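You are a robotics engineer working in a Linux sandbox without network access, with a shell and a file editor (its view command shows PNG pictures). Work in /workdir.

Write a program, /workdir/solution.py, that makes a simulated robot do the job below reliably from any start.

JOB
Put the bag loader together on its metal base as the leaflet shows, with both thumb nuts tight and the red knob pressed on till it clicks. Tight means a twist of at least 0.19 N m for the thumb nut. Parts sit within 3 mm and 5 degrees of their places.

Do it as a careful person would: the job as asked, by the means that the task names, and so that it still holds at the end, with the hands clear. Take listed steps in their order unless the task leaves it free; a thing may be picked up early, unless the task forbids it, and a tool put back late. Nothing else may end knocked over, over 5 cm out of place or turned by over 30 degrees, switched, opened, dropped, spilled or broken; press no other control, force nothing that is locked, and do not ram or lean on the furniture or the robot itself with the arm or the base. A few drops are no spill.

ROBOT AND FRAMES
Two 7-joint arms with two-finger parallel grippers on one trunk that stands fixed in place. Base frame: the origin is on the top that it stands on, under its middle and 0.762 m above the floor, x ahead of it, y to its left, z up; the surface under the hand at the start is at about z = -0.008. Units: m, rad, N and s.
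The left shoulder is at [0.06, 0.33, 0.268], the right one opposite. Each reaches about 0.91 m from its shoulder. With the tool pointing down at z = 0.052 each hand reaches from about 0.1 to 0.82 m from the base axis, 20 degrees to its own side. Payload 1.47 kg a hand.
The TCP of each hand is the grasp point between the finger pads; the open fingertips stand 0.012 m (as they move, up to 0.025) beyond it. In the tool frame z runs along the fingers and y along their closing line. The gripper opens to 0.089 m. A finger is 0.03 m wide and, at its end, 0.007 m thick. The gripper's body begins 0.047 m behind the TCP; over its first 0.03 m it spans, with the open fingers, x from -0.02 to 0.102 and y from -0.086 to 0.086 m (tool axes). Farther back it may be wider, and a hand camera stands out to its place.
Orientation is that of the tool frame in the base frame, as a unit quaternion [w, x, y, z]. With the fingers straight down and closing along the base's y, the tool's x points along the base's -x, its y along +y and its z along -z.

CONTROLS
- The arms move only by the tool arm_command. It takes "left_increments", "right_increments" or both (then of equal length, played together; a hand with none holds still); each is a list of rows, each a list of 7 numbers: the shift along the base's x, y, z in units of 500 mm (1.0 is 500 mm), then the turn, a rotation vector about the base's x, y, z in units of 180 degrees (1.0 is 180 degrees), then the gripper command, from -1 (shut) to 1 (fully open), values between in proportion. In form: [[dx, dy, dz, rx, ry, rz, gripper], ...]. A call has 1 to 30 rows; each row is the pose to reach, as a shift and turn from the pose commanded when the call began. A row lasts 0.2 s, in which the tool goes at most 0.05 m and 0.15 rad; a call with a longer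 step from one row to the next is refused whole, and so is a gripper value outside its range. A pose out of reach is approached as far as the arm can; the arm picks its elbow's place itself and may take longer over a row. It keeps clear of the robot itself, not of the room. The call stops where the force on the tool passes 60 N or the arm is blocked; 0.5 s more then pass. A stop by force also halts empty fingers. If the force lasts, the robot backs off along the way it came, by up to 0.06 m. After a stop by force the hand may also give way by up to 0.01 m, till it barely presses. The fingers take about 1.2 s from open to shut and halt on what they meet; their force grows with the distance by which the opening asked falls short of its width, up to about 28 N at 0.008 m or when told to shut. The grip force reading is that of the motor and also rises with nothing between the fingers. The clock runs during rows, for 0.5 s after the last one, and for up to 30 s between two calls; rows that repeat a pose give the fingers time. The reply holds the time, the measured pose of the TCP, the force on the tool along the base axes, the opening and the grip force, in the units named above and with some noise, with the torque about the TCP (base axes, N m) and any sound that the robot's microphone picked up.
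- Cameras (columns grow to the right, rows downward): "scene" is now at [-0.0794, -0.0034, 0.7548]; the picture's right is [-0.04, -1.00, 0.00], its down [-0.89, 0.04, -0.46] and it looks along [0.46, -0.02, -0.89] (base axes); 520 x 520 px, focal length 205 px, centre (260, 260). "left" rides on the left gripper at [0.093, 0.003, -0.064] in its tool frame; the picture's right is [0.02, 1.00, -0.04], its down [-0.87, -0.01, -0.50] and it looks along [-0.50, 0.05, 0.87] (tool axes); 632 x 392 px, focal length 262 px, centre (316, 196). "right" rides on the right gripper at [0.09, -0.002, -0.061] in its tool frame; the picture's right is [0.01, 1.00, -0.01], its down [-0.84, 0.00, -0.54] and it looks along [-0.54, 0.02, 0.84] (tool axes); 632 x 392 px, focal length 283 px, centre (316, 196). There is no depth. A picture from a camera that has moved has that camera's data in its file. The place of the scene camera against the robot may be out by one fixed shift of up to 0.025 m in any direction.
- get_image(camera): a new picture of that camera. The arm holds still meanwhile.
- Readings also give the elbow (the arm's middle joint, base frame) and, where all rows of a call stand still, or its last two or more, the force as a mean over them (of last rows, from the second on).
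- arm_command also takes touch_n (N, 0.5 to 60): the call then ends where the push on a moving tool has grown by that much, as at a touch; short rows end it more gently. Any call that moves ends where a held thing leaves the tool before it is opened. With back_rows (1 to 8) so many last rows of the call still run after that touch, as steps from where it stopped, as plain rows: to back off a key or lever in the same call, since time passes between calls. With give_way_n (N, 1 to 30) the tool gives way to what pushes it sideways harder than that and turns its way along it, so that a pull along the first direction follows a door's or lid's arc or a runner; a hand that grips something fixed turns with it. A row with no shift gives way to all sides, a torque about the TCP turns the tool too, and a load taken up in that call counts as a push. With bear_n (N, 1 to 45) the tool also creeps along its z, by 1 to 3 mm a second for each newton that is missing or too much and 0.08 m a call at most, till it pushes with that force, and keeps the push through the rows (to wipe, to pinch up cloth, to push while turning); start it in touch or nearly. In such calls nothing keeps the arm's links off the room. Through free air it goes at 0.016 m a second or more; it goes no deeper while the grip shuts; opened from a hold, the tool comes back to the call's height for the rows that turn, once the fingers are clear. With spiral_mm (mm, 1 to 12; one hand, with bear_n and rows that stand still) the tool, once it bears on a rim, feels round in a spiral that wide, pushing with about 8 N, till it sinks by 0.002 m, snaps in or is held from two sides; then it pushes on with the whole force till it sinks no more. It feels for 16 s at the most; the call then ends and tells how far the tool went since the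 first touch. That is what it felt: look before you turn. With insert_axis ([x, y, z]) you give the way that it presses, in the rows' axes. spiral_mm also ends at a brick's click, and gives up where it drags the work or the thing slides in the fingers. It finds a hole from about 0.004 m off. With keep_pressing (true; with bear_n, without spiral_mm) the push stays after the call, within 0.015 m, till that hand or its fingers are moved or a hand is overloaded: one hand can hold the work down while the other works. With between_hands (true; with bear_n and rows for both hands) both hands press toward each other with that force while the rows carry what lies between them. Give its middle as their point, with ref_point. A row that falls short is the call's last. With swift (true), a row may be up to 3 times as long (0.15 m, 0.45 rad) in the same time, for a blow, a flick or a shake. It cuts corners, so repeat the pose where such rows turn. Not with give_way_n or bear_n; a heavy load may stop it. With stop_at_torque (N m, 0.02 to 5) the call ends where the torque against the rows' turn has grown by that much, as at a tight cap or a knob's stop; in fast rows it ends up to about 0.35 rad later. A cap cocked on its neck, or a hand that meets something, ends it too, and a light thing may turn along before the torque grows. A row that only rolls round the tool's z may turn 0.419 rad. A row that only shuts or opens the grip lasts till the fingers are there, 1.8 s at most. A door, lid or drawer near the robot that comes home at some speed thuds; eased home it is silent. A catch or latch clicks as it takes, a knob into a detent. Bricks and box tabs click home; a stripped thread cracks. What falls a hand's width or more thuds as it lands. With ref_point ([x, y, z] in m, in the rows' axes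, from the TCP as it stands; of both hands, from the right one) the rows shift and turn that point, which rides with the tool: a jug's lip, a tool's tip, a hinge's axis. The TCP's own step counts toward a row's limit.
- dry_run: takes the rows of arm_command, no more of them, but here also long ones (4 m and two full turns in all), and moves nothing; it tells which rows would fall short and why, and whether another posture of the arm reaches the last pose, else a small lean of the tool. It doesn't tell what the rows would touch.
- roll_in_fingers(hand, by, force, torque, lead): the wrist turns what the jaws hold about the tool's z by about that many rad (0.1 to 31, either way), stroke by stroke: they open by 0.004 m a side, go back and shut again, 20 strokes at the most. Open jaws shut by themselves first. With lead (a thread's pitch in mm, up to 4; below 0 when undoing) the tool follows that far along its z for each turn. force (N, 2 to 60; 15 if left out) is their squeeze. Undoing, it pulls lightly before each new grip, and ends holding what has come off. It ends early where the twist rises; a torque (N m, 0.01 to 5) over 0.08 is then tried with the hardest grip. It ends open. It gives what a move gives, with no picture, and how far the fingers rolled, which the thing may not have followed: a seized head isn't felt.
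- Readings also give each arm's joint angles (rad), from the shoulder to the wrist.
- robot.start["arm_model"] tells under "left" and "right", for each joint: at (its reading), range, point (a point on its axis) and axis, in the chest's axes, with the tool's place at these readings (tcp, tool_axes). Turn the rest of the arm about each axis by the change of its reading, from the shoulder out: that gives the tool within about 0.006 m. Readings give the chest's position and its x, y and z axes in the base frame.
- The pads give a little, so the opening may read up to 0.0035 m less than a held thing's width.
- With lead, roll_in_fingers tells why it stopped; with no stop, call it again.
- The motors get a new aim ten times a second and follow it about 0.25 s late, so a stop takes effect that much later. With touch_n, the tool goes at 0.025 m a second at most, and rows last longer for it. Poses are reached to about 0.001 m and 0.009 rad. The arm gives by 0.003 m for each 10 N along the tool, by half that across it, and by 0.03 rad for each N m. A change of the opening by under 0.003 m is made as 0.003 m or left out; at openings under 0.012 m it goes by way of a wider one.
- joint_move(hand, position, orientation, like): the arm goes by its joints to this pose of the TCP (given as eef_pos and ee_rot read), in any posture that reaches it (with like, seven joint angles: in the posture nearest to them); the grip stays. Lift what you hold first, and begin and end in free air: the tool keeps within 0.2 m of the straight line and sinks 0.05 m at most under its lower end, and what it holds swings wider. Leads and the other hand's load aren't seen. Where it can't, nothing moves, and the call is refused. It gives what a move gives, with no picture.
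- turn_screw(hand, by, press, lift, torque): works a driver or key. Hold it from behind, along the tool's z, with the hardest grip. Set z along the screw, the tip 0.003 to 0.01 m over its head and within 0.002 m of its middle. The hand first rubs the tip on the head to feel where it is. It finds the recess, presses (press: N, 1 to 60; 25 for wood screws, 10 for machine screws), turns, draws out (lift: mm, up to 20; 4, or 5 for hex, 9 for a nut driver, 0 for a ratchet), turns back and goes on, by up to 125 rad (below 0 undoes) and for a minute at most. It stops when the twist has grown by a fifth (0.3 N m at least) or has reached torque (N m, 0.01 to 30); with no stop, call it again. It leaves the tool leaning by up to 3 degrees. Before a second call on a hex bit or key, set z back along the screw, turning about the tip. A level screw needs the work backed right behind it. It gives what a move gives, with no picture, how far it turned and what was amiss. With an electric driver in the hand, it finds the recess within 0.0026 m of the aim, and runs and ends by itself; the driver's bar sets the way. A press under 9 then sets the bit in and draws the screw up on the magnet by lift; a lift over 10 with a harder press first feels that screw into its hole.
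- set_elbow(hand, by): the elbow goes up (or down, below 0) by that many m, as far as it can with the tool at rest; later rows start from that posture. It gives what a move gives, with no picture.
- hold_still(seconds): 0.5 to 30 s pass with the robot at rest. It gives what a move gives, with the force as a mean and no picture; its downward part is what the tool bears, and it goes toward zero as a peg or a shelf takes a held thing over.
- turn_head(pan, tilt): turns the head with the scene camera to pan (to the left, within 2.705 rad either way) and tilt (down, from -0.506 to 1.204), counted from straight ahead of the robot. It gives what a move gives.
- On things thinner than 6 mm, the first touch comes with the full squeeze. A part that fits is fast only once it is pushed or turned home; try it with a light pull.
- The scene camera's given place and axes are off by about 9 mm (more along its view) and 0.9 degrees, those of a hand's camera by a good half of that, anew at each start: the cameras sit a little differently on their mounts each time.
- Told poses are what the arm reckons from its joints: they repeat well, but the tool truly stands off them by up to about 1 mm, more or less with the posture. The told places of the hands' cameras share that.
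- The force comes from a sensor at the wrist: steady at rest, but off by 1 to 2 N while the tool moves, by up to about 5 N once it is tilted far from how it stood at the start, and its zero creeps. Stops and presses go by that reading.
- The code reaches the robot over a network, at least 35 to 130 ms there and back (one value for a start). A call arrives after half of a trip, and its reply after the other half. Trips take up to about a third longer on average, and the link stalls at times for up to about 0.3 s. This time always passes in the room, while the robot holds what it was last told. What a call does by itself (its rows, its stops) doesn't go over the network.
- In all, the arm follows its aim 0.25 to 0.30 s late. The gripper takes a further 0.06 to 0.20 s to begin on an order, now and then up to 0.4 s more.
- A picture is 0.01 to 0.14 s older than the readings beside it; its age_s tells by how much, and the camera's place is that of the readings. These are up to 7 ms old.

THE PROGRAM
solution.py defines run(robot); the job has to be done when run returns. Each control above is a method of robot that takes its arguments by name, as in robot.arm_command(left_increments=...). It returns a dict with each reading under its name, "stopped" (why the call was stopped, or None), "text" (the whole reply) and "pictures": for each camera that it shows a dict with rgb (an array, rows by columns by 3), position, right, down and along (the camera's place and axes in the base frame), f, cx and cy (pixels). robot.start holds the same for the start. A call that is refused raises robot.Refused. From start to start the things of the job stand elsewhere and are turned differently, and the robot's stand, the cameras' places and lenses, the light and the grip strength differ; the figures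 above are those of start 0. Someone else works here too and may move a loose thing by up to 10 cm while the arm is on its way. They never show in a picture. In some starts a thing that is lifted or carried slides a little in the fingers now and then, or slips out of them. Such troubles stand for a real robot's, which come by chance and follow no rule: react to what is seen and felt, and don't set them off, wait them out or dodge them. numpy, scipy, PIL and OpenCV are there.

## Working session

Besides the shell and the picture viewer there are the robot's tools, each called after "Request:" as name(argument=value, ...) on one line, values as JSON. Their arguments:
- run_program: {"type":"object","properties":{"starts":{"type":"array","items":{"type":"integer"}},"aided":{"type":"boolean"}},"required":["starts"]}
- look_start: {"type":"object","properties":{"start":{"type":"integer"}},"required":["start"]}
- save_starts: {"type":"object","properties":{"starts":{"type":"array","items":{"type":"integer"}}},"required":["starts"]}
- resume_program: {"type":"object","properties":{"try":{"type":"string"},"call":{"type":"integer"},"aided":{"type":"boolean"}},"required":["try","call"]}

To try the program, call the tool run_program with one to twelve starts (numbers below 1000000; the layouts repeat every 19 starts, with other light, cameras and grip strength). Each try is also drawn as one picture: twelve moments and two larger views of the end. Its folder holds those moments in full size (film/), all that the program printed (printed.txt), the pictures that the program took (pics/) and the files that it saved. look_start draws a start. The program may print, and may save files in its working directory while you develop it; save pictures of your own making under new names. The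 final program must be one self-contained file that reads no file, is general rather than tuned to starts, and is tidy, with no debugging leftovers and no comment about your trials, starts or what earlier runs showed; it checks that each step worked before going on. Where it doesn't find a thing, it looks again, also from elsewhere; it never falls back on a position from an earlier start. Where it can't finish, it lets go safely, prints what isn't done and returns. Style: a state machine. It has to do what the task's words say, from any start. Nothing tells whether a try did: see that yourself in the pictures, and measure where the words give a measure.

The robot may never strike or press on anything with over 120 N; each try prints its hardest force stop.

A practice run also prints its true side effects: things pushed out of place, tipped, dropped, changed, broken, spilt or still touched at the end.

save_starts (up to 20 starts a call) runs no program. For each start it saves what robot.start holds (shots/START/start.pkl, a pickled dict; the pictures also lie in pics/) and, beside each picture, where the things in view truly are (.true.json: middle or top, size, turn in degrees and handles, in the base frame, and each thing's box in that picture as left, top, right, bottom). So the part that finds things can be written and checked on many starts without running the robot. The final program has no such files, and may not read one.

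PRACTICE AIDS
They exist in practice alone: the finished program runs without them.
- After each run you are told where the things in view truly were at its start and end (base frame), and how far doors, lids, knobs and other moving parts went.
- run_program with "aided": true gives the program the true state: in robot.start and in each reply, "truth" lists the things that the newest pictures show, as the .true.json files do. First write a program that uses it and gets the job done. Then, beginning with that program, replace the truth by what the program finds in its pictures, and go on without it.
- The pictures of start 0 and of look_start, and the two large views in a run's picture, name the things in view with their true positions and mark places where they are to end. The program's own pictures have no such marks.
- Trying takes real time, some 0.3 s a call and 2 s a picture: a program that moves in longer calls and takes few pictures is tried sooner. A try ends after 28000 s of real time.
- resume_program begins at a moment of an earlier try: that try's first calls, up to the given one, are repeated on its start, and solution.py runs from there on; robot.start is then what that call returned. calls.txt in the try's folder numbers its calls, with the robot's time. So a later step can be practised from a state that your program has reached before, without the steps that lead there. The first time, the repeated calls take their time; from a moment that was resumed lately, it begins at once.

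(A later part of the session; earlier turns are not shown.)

```bash
cd /workdir && ls && wc -l src/*.py dev/*.py && cat src/a_geom.py src/b_kit.py
```

```text
dev
old
pics
runs
shots
solution.py
src
start0
view
   166 src/a_geom.py
   113 src/b_kit.py
   195 src/c_fit.py
   127 src/d_find.py
   223 src/e_hand.py
   143 src/f_scene.py
   578 src/g_job.py
    12 dev/aim.py
    18 dev/b1.py
    48 dev/ba.py
    10 dev/build.py
    23 dev/drop.py
     8 dev/ed.py
   227 dev/f_job_proto.py
    86 dev/fit0.py
   132 dev/geom_old.py
    56 dev/h.py
    40 dev/lib0.py
    13 dev/mont.py
    16 dev/nudge.py
    11 dev/show.py
    13 dev/st.py
    20 dev/sum.py
     8 dev/t1.py
    16 dev/t10.py
    16 dev/t11.py
    13 dev/t12.py
    11 dev/t13.py
    11 dev/t14.py
    22 dev/t15.py
    19 dev/t16.py
    22 dev/t17.py
    15 dev/t18.py
     6 dev/t19.py
    17 dev/t2.py
    19 dev/t20.py
    18 dev/t21.py
    23 dev/t22.py
    27 dev/t23.py
    13 dev/t24.py
    28 dev/t25.py
    13 dev/t26.py
    17 dev/t3.py
    23 dev/t4.py
    26 dev/t5.py
    31 dev/t6.py
    21 dev/t7.py
    23 dev/t8.py
    11 dev/t9.py
   125 dev/tail.py
    15 dev/tile.py
     9 dev/xhead.py
  2896 total
import collections
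import copy
import functools
import heapq
import itertools

import cv2
import numpy as np
from scipy.spatial import ConvexHull
from scipy.spatial.transform import Rotation

MM = 0.001
DEG = np.pi / 180
UP = np.array([0.0, 0.0, 1.0])


# ---------------------------------------------------------------- frames

def frame(rot=None, pos=(0, 0, 0)):
    """The 4 x 4 pose with this rotation matrix and position."""
    pose = np.eye(4)
    if rot is not None:
        pose[:3, :3] = rot
    pose[:3, 3] = pos
    return pose


def shift(x=0.0, y=0.0, z=0.0):
    return frame(pos=(x, y, z))


def turn(x=0.0, y=0.0, z=0.0):
    return frame(cv2.Rodrigues(np.array([x, y, z], float))[0])


def nudge(six):
    """The pose made of a shift and a rotation vector."""
    pose = turn(*six[3:6])
    pose[:3, 3] = six[:3]
    return pose


def nudged(pose, six):
    """The pose shifted along, and turned about, the outer frame's axes at its own origin."""
    return frame(turn(*six[3:6])[:3, :3] @ pose[:3, :3], pose[:3, 3] + six[:3])


def apply(pose, points):
    return np.asarray(points) @ pose[:3, :3].T + pose[:3, 3]


def inverse(pose):
    return np.linalg.inv(pose)


def rotvec(pose):
    return Rotation.from_matrix(pose[:3, :3]).as_rotvec()


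def yaw_of(pose):
    return np.arctan2(pose[1, 0], pose[0, 0])


def tilt_of(pose):
    return np.arccos(np.clip(pose[2, 2], -1, 1))


def wrap(angle):
    return (angle + np.pi) % (2 * np.pi) - np.pi


def norm(vectors):
    return np.linalg.norm(vectors, axis=-1)


def apart(pose, other):
    """The level distance between two poses."""
    return norm(pose[:2, 3] - other[:2, 3])


def unit(vectors):
    return vectors / np.maximum(norm(vectors), 1e-12)[..., None]


# ---------------------------------------------------------------- shapes

def box(xs, ys, zs):
    return np.array(list(itertools.product(xs, ys, zs)), float)


def ring(radius, z, x=0.0, y=0.0, sides=24):
    angles = np.arange(sides) * 2 * np.pi / sides
    return np.c_[x + radius * np.cos(angles), y + radius * np.sin(angles), np.full(sides, z)]


def lathe(profile, x=0.0, y=0.0, sides=24):
    return np.vstack([ring(radius, z, x, y, sides) for radius, z in profile])


def rim(radius, z, x=0.0, sides=12):
    """The edges round a hole in the upper face (z over 0) or the lower one."""
    corners = ring(radius, z, x, sides=sides)
    normal = np.sign(z) * UP
    return [(a, b, normal, normal) for a, b in zip(corners, np.roll(corners, 1, axis=0))]


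class Shape:
    """A rigid body made of convex pieces, with sample points along its edges.

    pieces are clouds of corners; lines are further edges (start, end, normals of both faces);
    bevel is the radius to which the edges are rounded.
    """

    def __init__(self, pieces, lines=(), colour=None, bevel=0.0, spacing=2 * MM):
        self.pieces = [np.asarray(piece) for piece in pieces]
        self.colour = colour
        self.bevel = bevel
        self.planes = []
        edges = [(*line, True) for line in lines]
        for corners in self.pieces:
            hull = ConvexHull(corners)
            self.planes.append(np.unique(hull.equations.round(6), axis=0))
            for i, neighbours in enumerate(hull.neighbors):
                for k, j in enumerate(neighbours):
                    first, second = hull.equations[i, :3], hull.equations[j, :3]
                    if j > i and first @ second < 0.9999:
                        a, b = corners[np.delete(hull.simplices[i], k)]
                        edges.append((a, b, first, second, first @ second < 0.8))
        samples = []
        for a, b, first, second, sharp in edges:
            count = max(1, round(norm(b - a) / spacing))
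            samples += [(a + (b - a) * (k + 0.5) / count, unit(b - a), first, second, sharp)
                        for k in range(count)]
        self.points, self.tangents, self.first, self.second, self.sharp = map(np.array, zip(*samples))

    def hides(self, eye, points):
        """Which of the points (own frame) are hidden from the eye by this body."""
        hidden = np.zeros(len(points), bool)
        rays = eye - points
        for planes in self.planes:
            outside = points @ planes[:, :3].T + planes[:, 3] + 0.05 * MM
            rate = rays @ planes[:, :3].T
            cut = -outside / np.where(abs(rate) < 1e-12, 1e-12, rate)
            enter = np.where(rate < 0, cut, 0).max(axis=1).clip(0)
            leave = np.where(rate >= 0, cut, 1).min(axis=1).clip(None, 1)
            hidden |= enter < leave
        return hidden

    def distance(self, points):
        """A lower bound on each point's distance from the body; below zero inside it."""
        return np.min([(points @ p[:, :3].T + p[:, 3]).max(axis=1) for p in self.planes], axis=0)

    def extent(self, pose):
        """The heights of the body's lowest and highest points in this pose."""
        heights = apply(pose, np.vstack(self.pieces))[:, 2]
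        return heights.min(), heights.max()


def clearance(shape, pose, others):
    """About how far the shape in this pose stays from the others, a list of (shape, pose)."""
    gaps = [1.0]
    for other, place in others:
        to_other = inverse(place) @ pose
        gaps += [other.distance(apply(to_other, shape.points)).min(),
                 shape.distance(apply(inverse(to_other), other.points[::3])).min()]
    return min(gaps)


# ---------------------------------------------------------------- the kit and the gripper

# bite: how far the pads reach below the middle; grips: how far off its middle to hold it, the best first;
# symmetry: how many turns about z leave it the same; entry: the lift at which it is clear of what locates it;
# proud: how high it rests before it is fastened;
# rests: heights over the board at which it may lie; falls: turns about x and y by which it may lie toppled.
# Lengths are mm of the drawing, angles degrees.
Kind = collections.namedtuple("Kind", "name bite grips symmetry entry proud rests falls")
KINDS = {
    "plate": Kind("nose plate", 1.6, (17, 24, 0, 53), 1, 3, 0, (12, 0, -9), []),
    "rail": Kind("guide rail", 1.5, (0, 12, 30, 48), 2, 38, 0, (0, -9), [(90, 0)]),
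    "bar": Kind("bridge bar", 4, (0, 8, 25, 42), 2, 20, 0, (8, 0, -9), [(90, 0)]),
    "nut": Kind("thumb nut", 3, (0, 7), 12, 12, 6, (0, -9), [(90, 0), (180, 0)]),
    "pusher": Kind("pusher block", 3, (0, 7), 2, 14, 0, (0, -9), [(90, 0), (0, 90), (149, 0), (0, 141)]),
    "knob": Kind("red knob", 2, (0, 7), 12, 11, 1, (0, -9), [(73, 0), (90, 0), (180, 0)]),
}

# The leaflet's steps in their order: the part, its middle on the base (mm of the drawing) and its turn.
Step = collections.namedtuple("Step", "kind seat yaw")
STEPS = [
    Step("plate", (-25, 0, 2), 0),
    Step("rail", (0, 39, 9), 0),
    Step("rail", (0, -39, 9), 0),
    Step("bar", (-35, 0, 22), 90 * DEG),
    Step("nut", (-35, 39, 34), 0),
    Step("nut", (-35, -39, 34), 0),
    Step("pusher", (28, 0, 10), 90 * DEG),
    Step("knob", (28, 0, 39), 0),
]
PUSHER, KNOB = SLIDING = STEPS[-2:]


class Kit:
    """The kit's drawing in mm, stretched to the measured scale across and in height.

    A part's origin is the middle of its body, x runs along it and the jaws close along its y.
    The base's origin is the middle of its top; its studs stand on the side of negative x.
    """

    def __init__(self, across=0.95, height=0.95):
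        self.across, self.height = across, height
        self.mm = np.array([across, across, height]) * MM
        arc = np.linspace(90, 270, 21) * DEG
        outline = [*zip(35 * np.cos(arc) - 50, 28 * np.sin(arc)), (85, -28), (85, 28)]
        posts = [lathe([(2.9, 0), (2.9, top - 1.3), (1.8, top)], x, y, 16)
                 for x, top in ((-35, 38), (35, 13.5)) for y in (-39, 39)]
        stem = [lathe([(8, 6), (8, 16)]), lathe([(3.8, 16), (3.8, 24.8), (2.7, 26.3)], sides=16)]
        head = lathe([(8, -8), (12.9, 0), (12.9, 9), (8.9, 13)], sides=32)
        nut = apply(turn(z=15 * DEG), lathe([(14, -2.8), (14, 8)], sides=12))
        board = [box((-300, 260), (-120, 180), (-39, -30)), box((-67, 67), (-57, 57), (-30, -22)),
                 *[box((x - 5, x + 5), (102, 168), (-30, -18)) for x in (-70, 30)],
                 *[box((100, 140), (y - 4, y + 4), (-30, -22)) for y in (-55, -5)]]
        table = box((-900, 900), (-900, 900), (-80, -39))
        behind = [(x, y, z) for x in (-330, 290) for y, z in ((192, -39), (360, 230), (420, 230), (420, -39))]
        self.board = Shape([piece * self.mm for piece in (*board, table)], spacing=30 * MM)
        self.leaflet_zone = Shape([behind * self.mm], spacing=50 * MM)
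        self.shapes = {
            "base": self.shape([box((-60, 60), (-50, 50), (-30, 0)), *posts], [], "white", 1.0),
            "plate": self.shape([[(x, y, z) for x, y in outline for z in (-2, 2)]],
                                [(4.8, 1.2, 15), (4.8, 1.2, 70)], "black"),
            "rail": self.shape([box((-58, 58), (-9, 9), (-9, 9))], [(3.9, 8, -35), (3.9, 8, 35)], "blue"),
            "bar": self.shape([box((-52, 52), (-12, 12), (-4, 4))], [(3.9, 3, -39), (3.9, 3, 39)], "yellow"),
            "nut": self.shape([nut, lathe([(8, -8), (8, -2.8)])], [(3.1, 8, 0)], "yellow"),
            "pusher": self.shape([box((-28, 28), (-15, 15), (-6, 6)), *stem], [], "white", 0.5),
            "knob": self.shape([head, lathe([(8, -13), (8, -8)])], [], "red"),
        }

    def shape(self, pieces, holes, colour, bevel=0.0):
        lines = [(a * self.mm, b * self.mm, *normals) for radius, z, x in holes for side in (1, -1)
                 for a, b, *normals in rim(radius, side * z, x)]
        return Shape([np.asarray(piece) * self.mm for piece in pieces], lines, colour, bevel * MM)

    def at(self, x, y, z):
        return frame(pos=self.mm * (x, y, z))

    def seat(self, step):
        return self.at(*step.seat) @ turn(z=step.yaw)


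FULL_OPENING = 88.9 * MM


def pad_end(opening):
    """How far the pads end beyond the TCP; the fingers swing on links of 55 mm."""
    return np.sqrt(0.055 ** 2 - (opening / 2 - 9 * MM) ** 2) - 31.1 * MM


def fingertips(opening):
    return pad_end(opening) + 1.4 * MM


@functools.lru_cache(maxsize=None)
def finger_cover(opening_mm):
    """A slightly oversized pair of fingers: what they hide from the hand's camera."""
    inner, tip = opening_mm / 2 - 1, pad_end(opening_mm * MM) / MM + 2
    finger = np.vstack([box((-17.5, 17.5), (inner, inner + 9), (tip - 60, tip)),
                        box((-8, 8), (inner, inner + 19), (tip - 60, tip - 5)),
                        box((-17, 17), (inner, inner + 38), (tip - 70, tip - 42))])
    return Shape([finger * (1, side, 1) * MM for side in (1, -1)], spacing=1.0)


@functools.lru_cache(maxsize=None)
def gripper_shape(opening_mm):
    """Fingers, knuckles, body and camera in the tool frame, with the pads ending at z = 0."""
    inner, back = opening_mm / 2, pad_end(opening_mm * MM) / MM
    finger = np.vstack([box((-16, 16), (inner, inner + 6.5), (-40, 1.4)),
                        box((-6, 6), [inner + 15], [-8]), box((-16, 16), [inner + 34], (-68, -52))])
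    body = [box((-20, 20), (-inner - 42, inner + 42), (-back - 100, -back - 50)),
            lathe([(40, -back - 77), (55, -back - 150), (55, -back - 300)], sides=8),
            box((0, 116), (-26, 26), (-back - 115, -back - 46))]
    return Shape([piece * MM for piece in (finger, finger * (1, -1, 1), *body)], spacing=10 * MM)
```

```bash
cd /workdir && cat src/e_hand.py
```

```text
# ---------------------------------------------------------------- moving a hand

POINT_DOWN = turn(y=np.pi)


class Trouble(Exception):
    """A step went wrong in a way that a new attempt may mend."""


def tool_pose(position, heading, lean=(0, 0, 0)):
    """The tool pointing down, with its camera looking toward heading, then leaned by a rotation vector."""
    return frame(pos=position) @ turn(*lean) @ turn(z=heading) @ POINT_DOWN


def heading_and_lean(pose):
    axis = np.cross(-UP, pose[:3, 2])
    lean = unit(axis) * np.arctan2(norm(axis), -pose[2, 2])
    return yaw_of(turn(*-lean) @ pose @ POINT_DOWN), lean


def raised(pose, height):
    """The pose moved straight up to at least this height."""
    return shift(z=max(0.0, height - pose[2, 3])) @ pose


class Arm:
    """An arm's chain of joints. In its plain posture the third joint is at zero, which keeps the elbow on top."""

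    def __init__(self, start, name):
        model = start["arm_model"][name]
        chest = frame(np.transpose(start["chest axes"]), start["chest position"])
        self.joints, self.limits = np.array(model["at"]), np.array(model["range"]).T
        self.points, self.axes = apply(chest, model["point"]), unit(model["axis"] @ chest[:3, :3].T)
        self.tool = chest @ frame(np.transpose(model["tool_axes"]), model["tcp"])

    def forward(self, joints):
        """The tool's pose at these joint angles, and each joint's point and axis."""
        motion, points, axes = np.eye(4), [], []
        for point, axis, angle in zip(self.points, self.axes, joints - self.joints):
            points.append(apply(motion, point))
            axes.append(motion[:3, :3] @ axis)
            motion = motion @ nudge(np.r_[point, axis * angle]) @ shift(*-point)
        return motion @ self.tool, np.array(points), np.array(axes)

    def solve(self, pose, joints):
        """The joint angles near these that reach the pose without the third joint's help, or None."""
        for _ in range(15):
            tool, points, axes = self.forward(joints)
            error = np.r_[(pose - tool)[:3, 3], 0.2 * rotvec(pose @ inverse(tool))]
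            if norm(error) < 0.3 * MM:
                return joints
            rates = np.c_[np.cross(axes, tool[:3, 3] - points), 0.2 * axes]
            rates[2] = 0
            step = rates @ np.linalg.solve(rates.T @ rates + 1e-4 * np.eye(6), error)
            joints = joints + step / max(1, abs(step).max() / 0.5)
        return None


class Hand:
    """One arm with its gripper and camera. Both hands share the latest readings."""

    def __init__(self, robot, name, readings):
        self.robot, self.name, self.readings = robot, name, readings
        self.side = 1 if name == "left" else -1
        self.arm = Arm(robot.start, name)
        self.shoulder = self.arm.points[0, :2]
        self.camera = Camera()
        self.aim = self.pose
        self.command = 1.0
        self.clicked = False

    @property
    def pose(self):
        w, x, y, z = self.readings[self.name + "_ee_rot"]
        return frame(Rotation.from_quat([x, y, z, w]).as_matrix(), self.readings[self.name + "_eef_pos"])

    @property
    def joints(self):
        return np.array(self.readings[self.name + "_joint angles"])

    @property
    def opening(self):
        return self.readings[self.name + "_gripper_width"]

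    @property
    def force(self):
        return np.array(self.readings[self.name + "_wrist_force"])

    def call(self, control, **arguments):
        reply = getattr(self.robot, control)(**arguments)
        self.readings.update(reply)
        self.aim = self.pose
        self.clicked |= any(sound in str(reply.get("heard")) for sound in ("snap", "click"))
        return reply

    def look(self):
        view = View(self.robot.get_image(camera=self.name)["pictures"][self.name], self.camera, self.opening)
        self.camera.note_mount(inverse(self.pose) @ view.told)
        return view

    def bearing(self, pose):
        """The direction from the shoulder to the pose."""
        return np.arctan2(*(pose[:2, 3] - self.shoulder)[::-1])

    def wrist_turn(self, pose):
        """About where the wrist's last joint stands in this pose; its ends are near half a turn."""
        return wrap(heading_and_lean(pose)[0] - self.bearing(pose) - np.pi)

    def posture(self, pose):
        """The plain posture that reaches the pose, or None."""
        seed = [-self.side * self.bearing(pose), -0.2, 0, 2.1, 0, 1.1, self.side * self.wrist_turn(pose)]
        joints = self.arm.solve(pose, np.array(seed))
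        return None if joints is None else np.r_[joints[:6], wrap(joints[6])]

    def strain(self, pose):
        """How awkward the pose is: a joint near its stop, the wrist nearly straight, the tool leaning,
        the hand close to the robot, or the elbow out to the side, where a wall may stand."""
        joints = self.posture(pose)
        if joints is None:
            return np.inf
        wrist, camera = apply(pose, [(0, 0, -0.25), (0.1, 0, -0.08)])[:, :2]
        other_shoulder = self.shoulder * (1, -1)
        reach, twist = norm(wrist - self.shoulder), abs(joints[6])
        travel_left = np.minimum(joints - self.arm.limits[0], self.arm.limits[1] - joints)
        bind = max(0, 0.1 - travel_left.min(), 0.4 - joints[5], abs(joints[4]) - 1.7)
        cramp = max(0, 0.225 - reach, reach - 0.59, 0.22 - norm(wrist - other_shoulder),
                    0.13 - norm(camera - [self.shoulder, other_shoulder]).min(), 0.1 - norm(camera))
        elbow_out = max(0, self.side * (self.arm.forward(joints)[1][3, 1] - self.shoulder[1]) - 0.07)
        return ((twist / 2.5) ** 8 + 0.1 * twist + 3 * abs(reach - 0.36) + 50 * bind + 200 * cramp + 80 * elbow_out
                + (np.pi - tilt_of(pose)) ** 2)

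    def path(self, goals, stride, swing):
        """Poses in short steps through the goals; a wide turn goes the way that the wrist allows."""
        here, poses, wrist = self.aim, [], self.side * self.joints[6]
        for goal in goals:
            (heading, lean), (new_heading, new_lean) = heading_and_lean(here), heading_and_lean(goal)
            change, way = wrap(new_heading - heading), goal[:3, 3] - here[:3, 3]
            wrist += change - wrap(self.bearing(goal) - self.bearing(here))
            if abs(change) > 0.5 or norm(way[:2]) > 0.06:
                joints = self.posture(goal)
                turns = round(((0 if joints is None else self.side * joints[6]) - wrist) / (2 * np.pi))
                change, wrist = change + 2 * np.pi * turns, wrist + 2 * np.pi * turns
            count = int(max(norm(way) / stride, (abs(change) + norm(new_lean - lean)) / swing)) + 1
            poses += [tool_pose(here[:3, 3] + t * way, heading + t * change, lean + t * (new_lean - lean))
                      for t in np.arange(1, count + 1) / count]
            here = goal
        return poses

    def rows(self, poses):
        here = self.aim
        rows = [np.r_[(pose[:3, 3] - here[:3, 3]) / 0.5, rotvec(pose @ inverse(here)) / np.pi, self.command]
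                for pose in poses]
        return {self.name + "_increments": np.round(rows, 7).tolist()}

    def reaches(self, *goals):
        try:
            return "fall short" not in self.robot.dry_run(**self.rows(self.path(goals, 1.0, 1.0)))["text"]
        except self.robot.Refused:
            return False

    def is_at(self, pose):
        error = inverse(pose) @ self.pose
        return norm(error[:3, 3]) < 4 * MM and norm(rotvec(error)) < 2 * DEG

    def play(self, poses, **options):
        """Plays the poses as the rows of one call, and keeps track of the pose then commanded."""
        reply = self.call("arm_command", **self.rows(poses), **options)
        if not reply["stopped"] and (self.is_at(poses[-1]) or norm(self.force) > 5):
            self.aim = poses[-1]
        return reply

    def straighten(self):
        """Brings an arm that has drifted back to its plain posture, in steps so small that the tool stays put."""
        pose, drift = self.aim, self.joints[2]
        x, y, z, w = Rotation.from_matrix(pose[:3, :3]).as_quat().tolist()
        for swivel in np.linspace(drift, 0, int(abs(drift) / 0.3) + 1)[1:]:
            joints = self.arm.solve(pose, np.r_[self.joints[:2], swivel, self.joints[3:]])
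            if joints is None or norm((self.arm.forward((joints + self.joints) / 2)[0] - pose)[:3, 3]) > 10 * MM:
                return
            try:
                self.call("joint_move", hand=self.name, position=pose[:3, 3].tolist(), orientation=[w, x, y, z],
                          like=joints.tolist())
            except self.robot.Refused:
                return
            if self.is_at(pose):
                self.aim = pose

    def go(self, *goals, stride=0.035):
        """Goes through the goals by a way that should be free, minding the posture every few rows."""
        poses = [*self.path(goals, stride, 0.135), goals[-1]]
        for first in range(0, len(poses), 4):
            if first:
                self.straighten()
            batch = poses[first:first + 4]
            reply = self.play(batch)
            if not reply["stopped"] and self.aim is not batch[-1]:
                reply = self.play(self.path(batch[-1:], 0.01, 0.1)[:8])
            if not self.is_at(batch[-1]) or "held thing" in (reply["stopped"] or ""):
                raise Trouble(reply["stopped"] or f"the {self.name} hand did not get through")

    def feel(self, goal, force, stride=3 * MM):
        """Goes slowly and straight toward the goal till it meets this force. Gives the distance left."""
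        poses = self.path([goal], max(stride, norm((goal - self.aim)[:3, 3]) / 28), 0.1)
        way = unit((goal - self.aim)[:3, 3])
        stopped = self.play(poses + poses[-1:], touch_n=force)["stopped"] or ""
        left = (goal - self.pose)[:3, 3] @ way
        if "row's line" in stopped:
            self.aim = shift(*-left * way) @ goal
        if "held thing" in stopped:
            raise Trouble(stopped)
        return left

    def grip(self, opening):
        self.command = float(np.clip(2 * opening / FULL_OPENING - 1, -1, 1))
        return self.play([self.aim] * 2)

    def park(self):
        goal = tool_pose(np.r_[self.shoulder + (0.24, self.side * 0.09), 0.26], self.side * 150 * DEG)
        if not self.is_at(goal):
            up = raised(self.aim, 0.17)
            self.go(up, shift(x=max(0.0, 0.26 - up[0, 3])) @ up, goal)
```

```bash
cd /workdir && cat src/f_scene.py && sed -n 1,260p src/g_job.py
```

```text
# ---------------------------------------------------------------- what stands where

# close: the hand that has measured the pose from nearby, or None.
Sighting = collections.namedtuple("Sighting", "kind pose support close", defaults=[None])

# How far a fit may shift (mm) and turn (degrees) a thing, by what is known of it.
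LEVEL = (10, 10, 0.3, 0.1, 0.1, 15)
ANYHOW = (10, 10, 8, 12, 12, 15)
HELD = (0.35, 0.3, 3, 0.3, 0.7, 0.3)
SLID = (4, 0.3, 8, 0.3, 12, 0.3)
STILL = (0.7, 0.7, 0.3, 0.06, 0.06, 0.3)
SEATED = (2, 2, 0.7, 0.5, 0.5, 8)
NESTED = (0.7, 0.7, 0.02, 0.01, 0.01, 0.4)
FAINT_FIT, GOOD_FIT, SURE_FIT = 0.4, 0.5, 0.7

# Heights over the board (mm of the drawing) at which a dropped part may be caught on other things.
PERCHES = (15, 32, 48, 62)


def best(sightings):
    return max(sightings, key=lambda seen: seen.support)


class Scene:
    """The things of the job: the base, the parts on it by their step, and the loose ones."""

    def __init__(self, columns):
        self.kit = Kit()
        self.base = np.eye(4)
        self.done = {}
        self.loose = []
        self.columns = Shape([lathe([(0.048, -0.05), (0.048, 0.1)], x, y, 8) for x, y in columns], spacing=20 * MM)

    def height(self, over_board):
        return (self.base @ self.kit.at(0, 0, over_board - 30))[2, 3]

    def assembly(self, but=()):
        parts = [self.body(step) for step in self.done if step not in but]
        return [(self.kit.shapes["base"], self.base), *parts]

    def body(self, step):
        return self.kit.shapes[step.kind], self.base @ self.done[step]

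    def ground(self):
        return [(self.kit.board, self.base), (self.columns, np.eye(4))]

    def leaflet(self):
        return [(self.kit.leaflet_zone, self.base)]

    def parts(self, but=None):
        return [(self.kit.shapes[seen.kind], seen.pose) for seen in self.loose
                if seen is not but and seen.support > GOOD_FIT]

    def expect(self, kind, pose):
        """Notes that a part of this kind should be looked for about here."""
        self.loose.append(Sighting(kind, frame(pos=(*pose[:2, 3], self.height(10))) @ turn(z=yaw_of(pose)), 1.0))

    def seated(self, step, pose):
        """The pose in the base's frame, made level at the height of the step's seat."""
        pose = inverse(self.base) @ pose
        return shift(*pose[:2, 3], self.kit.seat(step)[2, 3]) @ turn(z=yaw_of(pose))

    def sits(self, step, pose, slack, twist, proud=0.0):
        """Whether a part in this pose lies flat in the step's place, off by less than slack and twist."""
        shape, seat, pose = self.kit.shapes[step.kind], self.kit.seat(step), inverse(self.base) @ pose
        symmetry = KINDS[step.kind].symmetry
        in_line = abs(wrap(symmetry * (yaw_of(pose) - step.yaw))) < symmetry * twist or symmetry > 2
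        lifts = (apply(pose, shape.points) - apply(seat, shape.points))[:, 2]
        return apart(pose, seat) < slack and in_line and -3 * MM < lifts.max() < proud + 2.6 * MM

    def is_square(self, closely):
        """Whether the pusher stands within its tolerance, or even well within it."""
        slack, twist = (1.5, 2.5) if closely else (2.6, 4)
        return self.sits(PUSHER, self.body(PUSHER)[1], slack * MM, twist * DEG)

    def slide(self, pose):
        """Notes that the pusher now stands in this pose, and with it the knob if that is on."""
        self.done.update({step: self.seated(step, pose) for step in SLIDING if step in self.done})

    def measure(self, views, shape, guesses, cover):
        """The pose and support of a part that should be seated at one of the guesses."""
        pose, quality = max((fit_pose(views, shape, guess, SEATED, 3 * MM, cover) for guess in guesses),
                            key=lambda fit: fit[1])
        askew, better = fit_pose(views, shape, pose, ANYHOW, 6 * MM, cover)
        return (askew, better) if better > quality + 0.06 else (pose, quality)

    def measure_base(self, views, spread, cover):
        (shape, pose), *parts = self.assembly()
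        return fit_pose(views, shape, pose, spread, 2.5 * MM, cover, riders=parts)[0]

    def distinct(self, sightings):
        """The sightings, best first, without those that overlap a better one."""
        kept, shapes = [], self.kit.shapes
        for seen in sorted(sightings, key=lambda seen: -seen.support):
            if clearance(shapes[seen.kind], seen.pose, [(shapes[old.kind], old.pose) for old in kept]) > -2.5 * MM \
                    and all(norm(seen.pose[:3, 3] - old.pose[:3, 3]) > 12 * MM for old in kept):
                kept.append(seen)
        return kept

    def sighting(self, views, kind, guess, spread, error):
        """Fits a loose part. An unlikely pose has to fit better, and one that is sunk in something hardly counts."""
        shape, assembly = self.kit.shapes[kind], self.assembly()
        pose, quality = fit_pose(views, shape, guess, spread, error, assembly)
        sunk = any(other.distance(apply(inverse(place) @ pose, shape.points)).min() < -3.5 * MM
                   or other is shape and norm((place - pose)[:3, 3]) < 8 * MM
                   for other, place in assembly + self.ground())
        return Sighting(kind, pose, quality - 0.05 * (spread == ANYHOW) - 0.04 * (tilt_of(pose) > 1) - 0.3 * sunk)

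    def sightings(self, views, kind, centre, radius, thorough):
        """The loose parts of this kind round centre; if thorough, also toppled ones and those on other things."""
        shape, eye, found = self.kit.shapes[kind], views[-1].pose[:3, 3], []
        stances = [turn(*np.multiply(fall, DEG)) for fall in [(0, 0), *KINDS[kind].falls * thorough]]

        def search(stance, rests, spread):
            levels = [self.height(rest) - shape.extent(stance)[0] for rest in rests]
            for score, match in spot(views[-1], shape, np.r_[centre[:2], levels[0]], radius,
                                     self.assembly() + self.leaflet(), count=3, stance=stance):
                if score > 0.2 and all(apart(seen.pose, match) > 0.02 for seen in found if seen.support > SURE_FIT):
                    ray = (eye - match[:3, 3]) / (eye[2] - levels[0])
                    guesses = [shift(*ray * (level - levels[0])) @ match for level in levels]
                    found.append(best(self.sighting(views, kind, guess, spread, 15 * MM) for guess in guesses))

        def rock(seen):
            tilts = [nudged(seen.pose, np.r_[0, 0, 0, axis]) for axis in ring(14 * DEG, 0, sides=5)]
            other = best(self.sighting(views, kind, guess, ANYHOW, 8 * MM) for guess in [seen.pose, *tilts])
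            return rock(other) if other.support > seen.support + 0.03 else best([seen, other])

        for stance in stances:
            search(stance, KINDS[kind].rests, LEVEL)
        if thorough and all(seen.support < SURE_FIT for seen in found):
            for stance, perch in itertools.product(stances, PERCHES if len(views) > 1 else PERCHES[1:3]):
                search(stance, [perch], ANYHOW)
        if thorough and len(views) > 1:
            found = [rock(seen) for seen in sorted(found, key=lambda seen: -seen.support)[:5]]
        return self.distinct(seen for seen in found if seen.support > FAINT_FIT)

    def update(self, views, centre, radius, wanted):
        """Adds what the views show of the parts that are still to be fitted."""
        for kind in dict.fromkeys(step.kind for step in STEPS if step not in self.done):
            self.loose += self.sightings(views, kind, centre, radius, kind == wanted)
        self.loose = self.distinct(self.loose)


# ---------------------------------------------------------------- choosing a hold

# tool: the TCP's pose in the part's frame; width: the part's, between the jaws; opening: the jaws', on the way in.
Hold = collections.namedtuple("Hold", "cost tool width opening")


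def holds(kit, seen):
    """All ways to take the part as it lies, whether or not there is room for them."""
    kind, shape = KINDS[seen.kind], kit.shapes[seen.kind]
    up = seen.pose[2, :3]
    upright = up[2] > np.cos(32 * DEG)
    if kind.symmetry <= 2:
        closings = np.vstack([np.eye(3), -np.eye(3)])
    elif abs(up[2]) > np.cos(32 * DEG):
        closings = ring(1, 0, sides=kind.symmetry)
    else:
        closings = unit(np.cross([UP, -UP], up))
    overlap = shape.extent(seen.pose)[1] - seen.pose[2, 3] + kind.bite * kit.mm[2]
    grips = sorted({side * along for along in kind.grips for side in (1, -1)})
    for closing in closings:
        width = np.ptp(shape.pieces[0] @ closing)
        if width > 70 * MM or abs(closing @ up) > 0.72:
            continue
        inward = -UP if upright else unit(closing * (closing @ up) - up)
        axes = np.c_[np.cross(closing, inward), closing, inward]
        for along, lean, rise, slack in itertools.product(grips, (0, 18, -18, 35, -35), (0, 1.2, 3, 6), (12, 7)):
            if overlap - rise * MM < 1.6 * MM:
                continue
            tool = (frame(axes, (along * axes[:, 0] + rise * up) * MM) @ turn(y=lean * DEG)
                    @ shift(z=kind.bite * kit.mm[2] - pad_end(width)))
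            skew = np.pi - tilt_of(tool)
            best_rise = 6 if abs(closing[2]) > 0.5 else 0
            cost = (kind.grips.index(abs(along)) + abs(rise - best_rise) / 3 + (12 - slack) / 4
                    + 4 * skew + 4 * (skew > 5 * DEG))
            yield Hold(cost, tool, width, width + slack * MM)


def gripper_at(tool, opening, width=None):
    """The gripper as (shape, pose), with its fingers as deep as they come in closing on that width."""
    return gripper_shape(round(opening / MM)), tool @ shift(z=pad_end(opening if width is None else width))


# ---------------------------------------------------------------- the job

# Places from which a hand surveys: mm to its own side of the board's middle, mm toward the leaflet, facing.
STATIONS = [(130, 80, 180), (150, 0, 90), (60, 20, 0), (220, 40, 230), (40, -20, 150)]
HOVER = 0.075
NUT_TORQUES = (0.28,) * 10 + (0.24, 0.21)
PRESS_LIMIT = 52
# How often a state may come up within one step of the leaflet.
MOST_VISITS = {"recover": 10, "survey": 16, "inspect": 18, "pick": 9, "check": 12, "screw": 3, "press": 3, "square": 5}


class Job:
    """The state machine. Each state is a method that gives the next one; a Trouble leads to recover.

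    At the start:   find_base -> calibrate_hand -> survey, for each hand
    For each part:  choose -> inspect -> choose -> pick -> carry -> insert -> check (-> screw or press -> check)
    Held askew:     set_down -> review -> choose
    Pusher shifted: square -> review
    After trouble:  recover -> review -> choose
    At the end:     finish
    """

    def __init__(self, robot):
        self.robot = robot
        readings = dict(robot.start)
        self.hands = [Hand(robot, name, readings) for name in ("left", "right")]
        self.hand = self.hands[0]
        self.scene = Scene([(0, 0), *(hand.shoulder for hand in self.hands)])
        self.step = STEPS[0]
        self.bases = {}
        self.part = self.hold = self.held = self.seat = None
        self.views = []
        self.fastened = set()
        self.counts = collections.Counter()

    def run(self):
        state = self.find_base
        while state:
            self.counts[self.step, state] += 1
            if self.visits(state) > MOST_VISITS.get(state.__name__, np.inf):
                state = self.finish
            try:
                state = state()
            except (Trouble, self.robot.Refused) as trouble:
                print("Trouble:", trouble)
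                state = self.recover

    # ------------------------------------------------------------ helpers

    @property
    def kind(self):
        return KINDS[self.step.kind]

    @property
    def shape(self):
        return self.scene.kit.shapes[self.step.kind]

    def visits(self, state):
        return self.counts[self.step, state]

    def use(self, hand):
        """Changes hands. The two arms reckon the same place differently, by up to a millimetre."""
        if hand is not self.hand:
            self.hand.park()
            if hand in self.bases and self.hand in self.bases:
                self.scene.base = self.bases[hand] @ inverse(self.bases[self.hand]) @ self.scene.base
            self.hand = hand

    def route(self, goal):
        """Up, across and down: high enough for gripper and load to clear the work and the leaflet."""
        def bodies(tool):
            load = [] if self.held is None else [(self.shape, tool @ self.held)]
            return [gripper_at(tool, FULL_OPENING, 20 * MM), *load]

        start = self.hand.aim
        top = max(shape.extent(pose)[1] for shape, pose in self.scene.assembly() + self.scene.parts()) + 12 * MM
        top += max(tool[2, 3] - shape.extent(pose)[0] for tool in (start, goal) for shape, pose in bodies(tool))
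        top += 0.02 * (self.held is None)
        for height in top + np.array([0, 0.04, 0.08, 0.14]):
            way = [raised(start, height), raised(goal, height)]
            across = [tool for tool in self.hand.path(way, 0.1, 0.4) if tool[2, 3] > height - MM]
            if all(clearance(*body, self.scene.leaflet()) > 5 * MM for tool in across for body in bodies(tool)):
                break
        return [*way, goal]

    def travel(self, goal):
        self.hand.go(*self.route(goal), stride=0.035 if self.held is None else 0.025)

    def withdraw(self):
        """Lets go, if the fingers hold anything, and lifts the hand clear."""
        hand = self.hand
        if hand.command < -0.99 and hand.opening > 2 * MM:
            hand.grip(hand.opening + 8 * MM)
        self.held = None
        back = hand.aim @ shift(z=-0.02)
        hand.go(back, self.route(back)[1], stride=0.015)

    def look_twice(self, hover):
        """Two views of what lies under this pose, from the side and from the pose itself, with open fingers."""
        hand, views = self.hand, []
        hand.command = 1.0
        hover = self.route(hover)[1]
        sign = 1 if hand.wrist_turn(hover) > 0 else -1
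        asides = [hover @ turn(z=sign * angle * DEG) for angle in (60, -60, 30, -30)]
        asides += [hover @ shift(0, y, -0.02) for y in (0.05, -0.05)]
        aside = next((pose for pose in asides if hand.reaches(*self.route(pose)[:2], hover)), shift(z=0.05) @ hover)
        for pose in (self.route(aside)[1], hover):
            self.travel(pose)
            views.append(hand.look())
        return views

    def look_over(self, pose):
        """Two views of a place on the base."""
        hand = self.hand
        hovers = [tool_pose(pose[:3, 3] + 0.085 * UP, heading_and_lean(hand.aim)[0] + change) for change in (0, 1, -1)]
        return self.look_twice(min(hovers, key=lambda hover: round(hand.strain(hover) / 3)))

    def seats(self):
        """The part's seat on the base, in each turn that is as good. The knob goes where the pusher is."""
        seat = self.scene.kit.seat(self.step)
        if self.step == KNOB:
            seat[:2, 3] = self.scene.done[PUSHER][:2, 3]
        return [seat @ turn(z=2 * np.pi * k / self.kind.symmetry) for k in range(self.kind.symmetry)]

    def sits(self, step, pose):
        """Whether a part is in its place; pusher and knob may stand farther off, as they can be slid."""
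        slack, twist = {"nut": (3.5, 0), "pusher": (9, 12), "knob": (12, 0)}.get(step.kind, (2.5, 3))
        proud = 0 if step in self.fastened else 1.2 * KINDS[step.kind].proud * MM
        return self.scene.sits(step, pose, slack * MM, twist * DEG, proud)

    def has_room(self, seat, held, width, margin=0.0):
        """Whether a part held like this can go into the seat, with the hand fairly upright and room to let go."""
        tool = shift(z=3 * MM) @ self.scene.base @ seat @ inverse(held)
        return (tilt_of(held) > 155 * DEG
                and clearance(*gripper_at(tool, width + 8 * MM, width), self.scene.assembly()) > margin)

    def tightness(self, part, hold):
        """The extra cost of a hold with little room round it, or one that needs a change of grip."""
        scene, tool = self.scene, part.pose @ hold.tool
        others = [*scene.parts(but=part), *scene.assembly(), *scene.ground(), *scene.leaflet()]

        def room(back):
            return clearance(*gripper_at(tool @ shift(z=-back * MM), hold.opening, hold.width), others) / MM

        margin = min(room(6), room(20), room(40)) if room(0) > -1 else 0
        if margin < 0.7:
            return np.inf if part.close else 8
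        direct = any(self.has_room(seat, inverse(hold.tool), hold.width, MM) for seat in self.seats())
        return 3 * (margin < 4) + 1.5 * (room(0) < 0) + 6 * (not direct)

    def way_out(self):
        """The least level shift after which the hand can raise its load without catching under the assembly."""
        tool, scene = self.hand.aim, self.scene
        bodies = [(self.shape, tool @ self.held), gripper_at(tool, self.hand.opening)]
        offsets = [shift(), *(shift(*point) for far in (8, 16, 30, 50) for point in ring(far * MM, 2 * MM, sides=12))]

        def is_clear(offset):
            moves = [shift(z=rise * MM) @ offset for rise in range(0, 70, 8)]
            return all(clearance(shape, move @ pose, scene.assembly()) > 2.5 * MM
                       for shape, pose in bodies for move in moves)

        is_low = bodies[0][1][2, 3] < scene.base[2, 3]
        return next(filter(is_clear, offsets if is_low else []), shift())

    def measure_load(self, error):
        """Sees how the part sits in the fingers. Gives the view, or None if the part cannot go in like this."""
        if abs(self.hand.opening - self.hold.width) > 4 * MM:
            raise Trouble(f"the {self.kind.name} has left the fingers")
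        view, cover = self.hand.look(), self.scene.assembly()
        pose, quality = fit_pose([view], self.shape, view.tool @ self.held, HELD, error, cover, view.tool)
        slid, better = fit_pose([view], self.shape, pose, SLID, 12 * MM, cover, view.tool)
        if better > quality + 0.06:
            pose, quality = slid, better
        self.held = inverse(view.tool) @ pose
        return view if quality > FAINT_FIT and self.has_room(self.seat, self.held, self.hand.opening) else None

    def lower(self, goal):
        """Lowers the load by feel, searching for the posts if it stands on them. Tells whether it got home."""
        hand, deep = self.hand, 4 * MM
        allowed = deep + self.kind.proud * self.scene.kit.mm[2] + 2.7 * MM
        if any(hand.feel(shift(z=-deep) @ goal, force, 2 * MM) < allowed for force in (5, 8)):
            return True
        if self.step == PUSHER:
            return False
        hand.play([hand.aim] * 2, bear_n=5, spiral_mm=3, insert_axis=[0, 0, -1])
        return hand.feel(shift(z=goal[2, 3] - deep - hand.aim[2, 3]) @ hand.aim, 8, 2 * MM) < allowed

    def go_on(self, views):
        """Takes up the first step that the views do not show done."""
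        scene = self.scene
        for step in [step for step in scene.done if step not in self.fastened]:
            (shape, pose), cover = scene.body(step), scene.assembly(but=[step])
            if step == PUSHER:
                guesses = [shift(*along * MM * scene.base[:3, 0]) @ pose for along in (0, -4, 4)]
                pose, quality = scene.measure(views, shape, guesses, cover)
                scene.slide(pose)
            else:
                quality = fit_pose(views, shape, pose, STILL, 2.5 * MM, cover)[1]
            if quality < FAINT_FIT - 0.03 or not self.sits(step, pose):
                del scene.done[step]
                scene.expect(step.kind, pose)
        if PUSHER in scene.done and not scene.is_square(closely=self.visits(self.square) < 3):
            return self.square
        self.step = next((step for step in STEPS if step not in scene.done), None)
        return self.choose if self.step else self.finish

    # ------------------------------------------------------------ states: finding things

    def find_base(self):
        """Parks the arms and finds the metal base roughly with the head's camera."""
        for hand in self.hands:
            hand.park()
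        attempt = self.visits(self.find_base) - 1
        if attempt:
            self.hand.call("turn_head", pan=(0, 0.3, -0.3)[attempt % 3], tilt=1.1)
        view = View(self.robot.get_image(camera="scene")["pictures"]["scene"])
```

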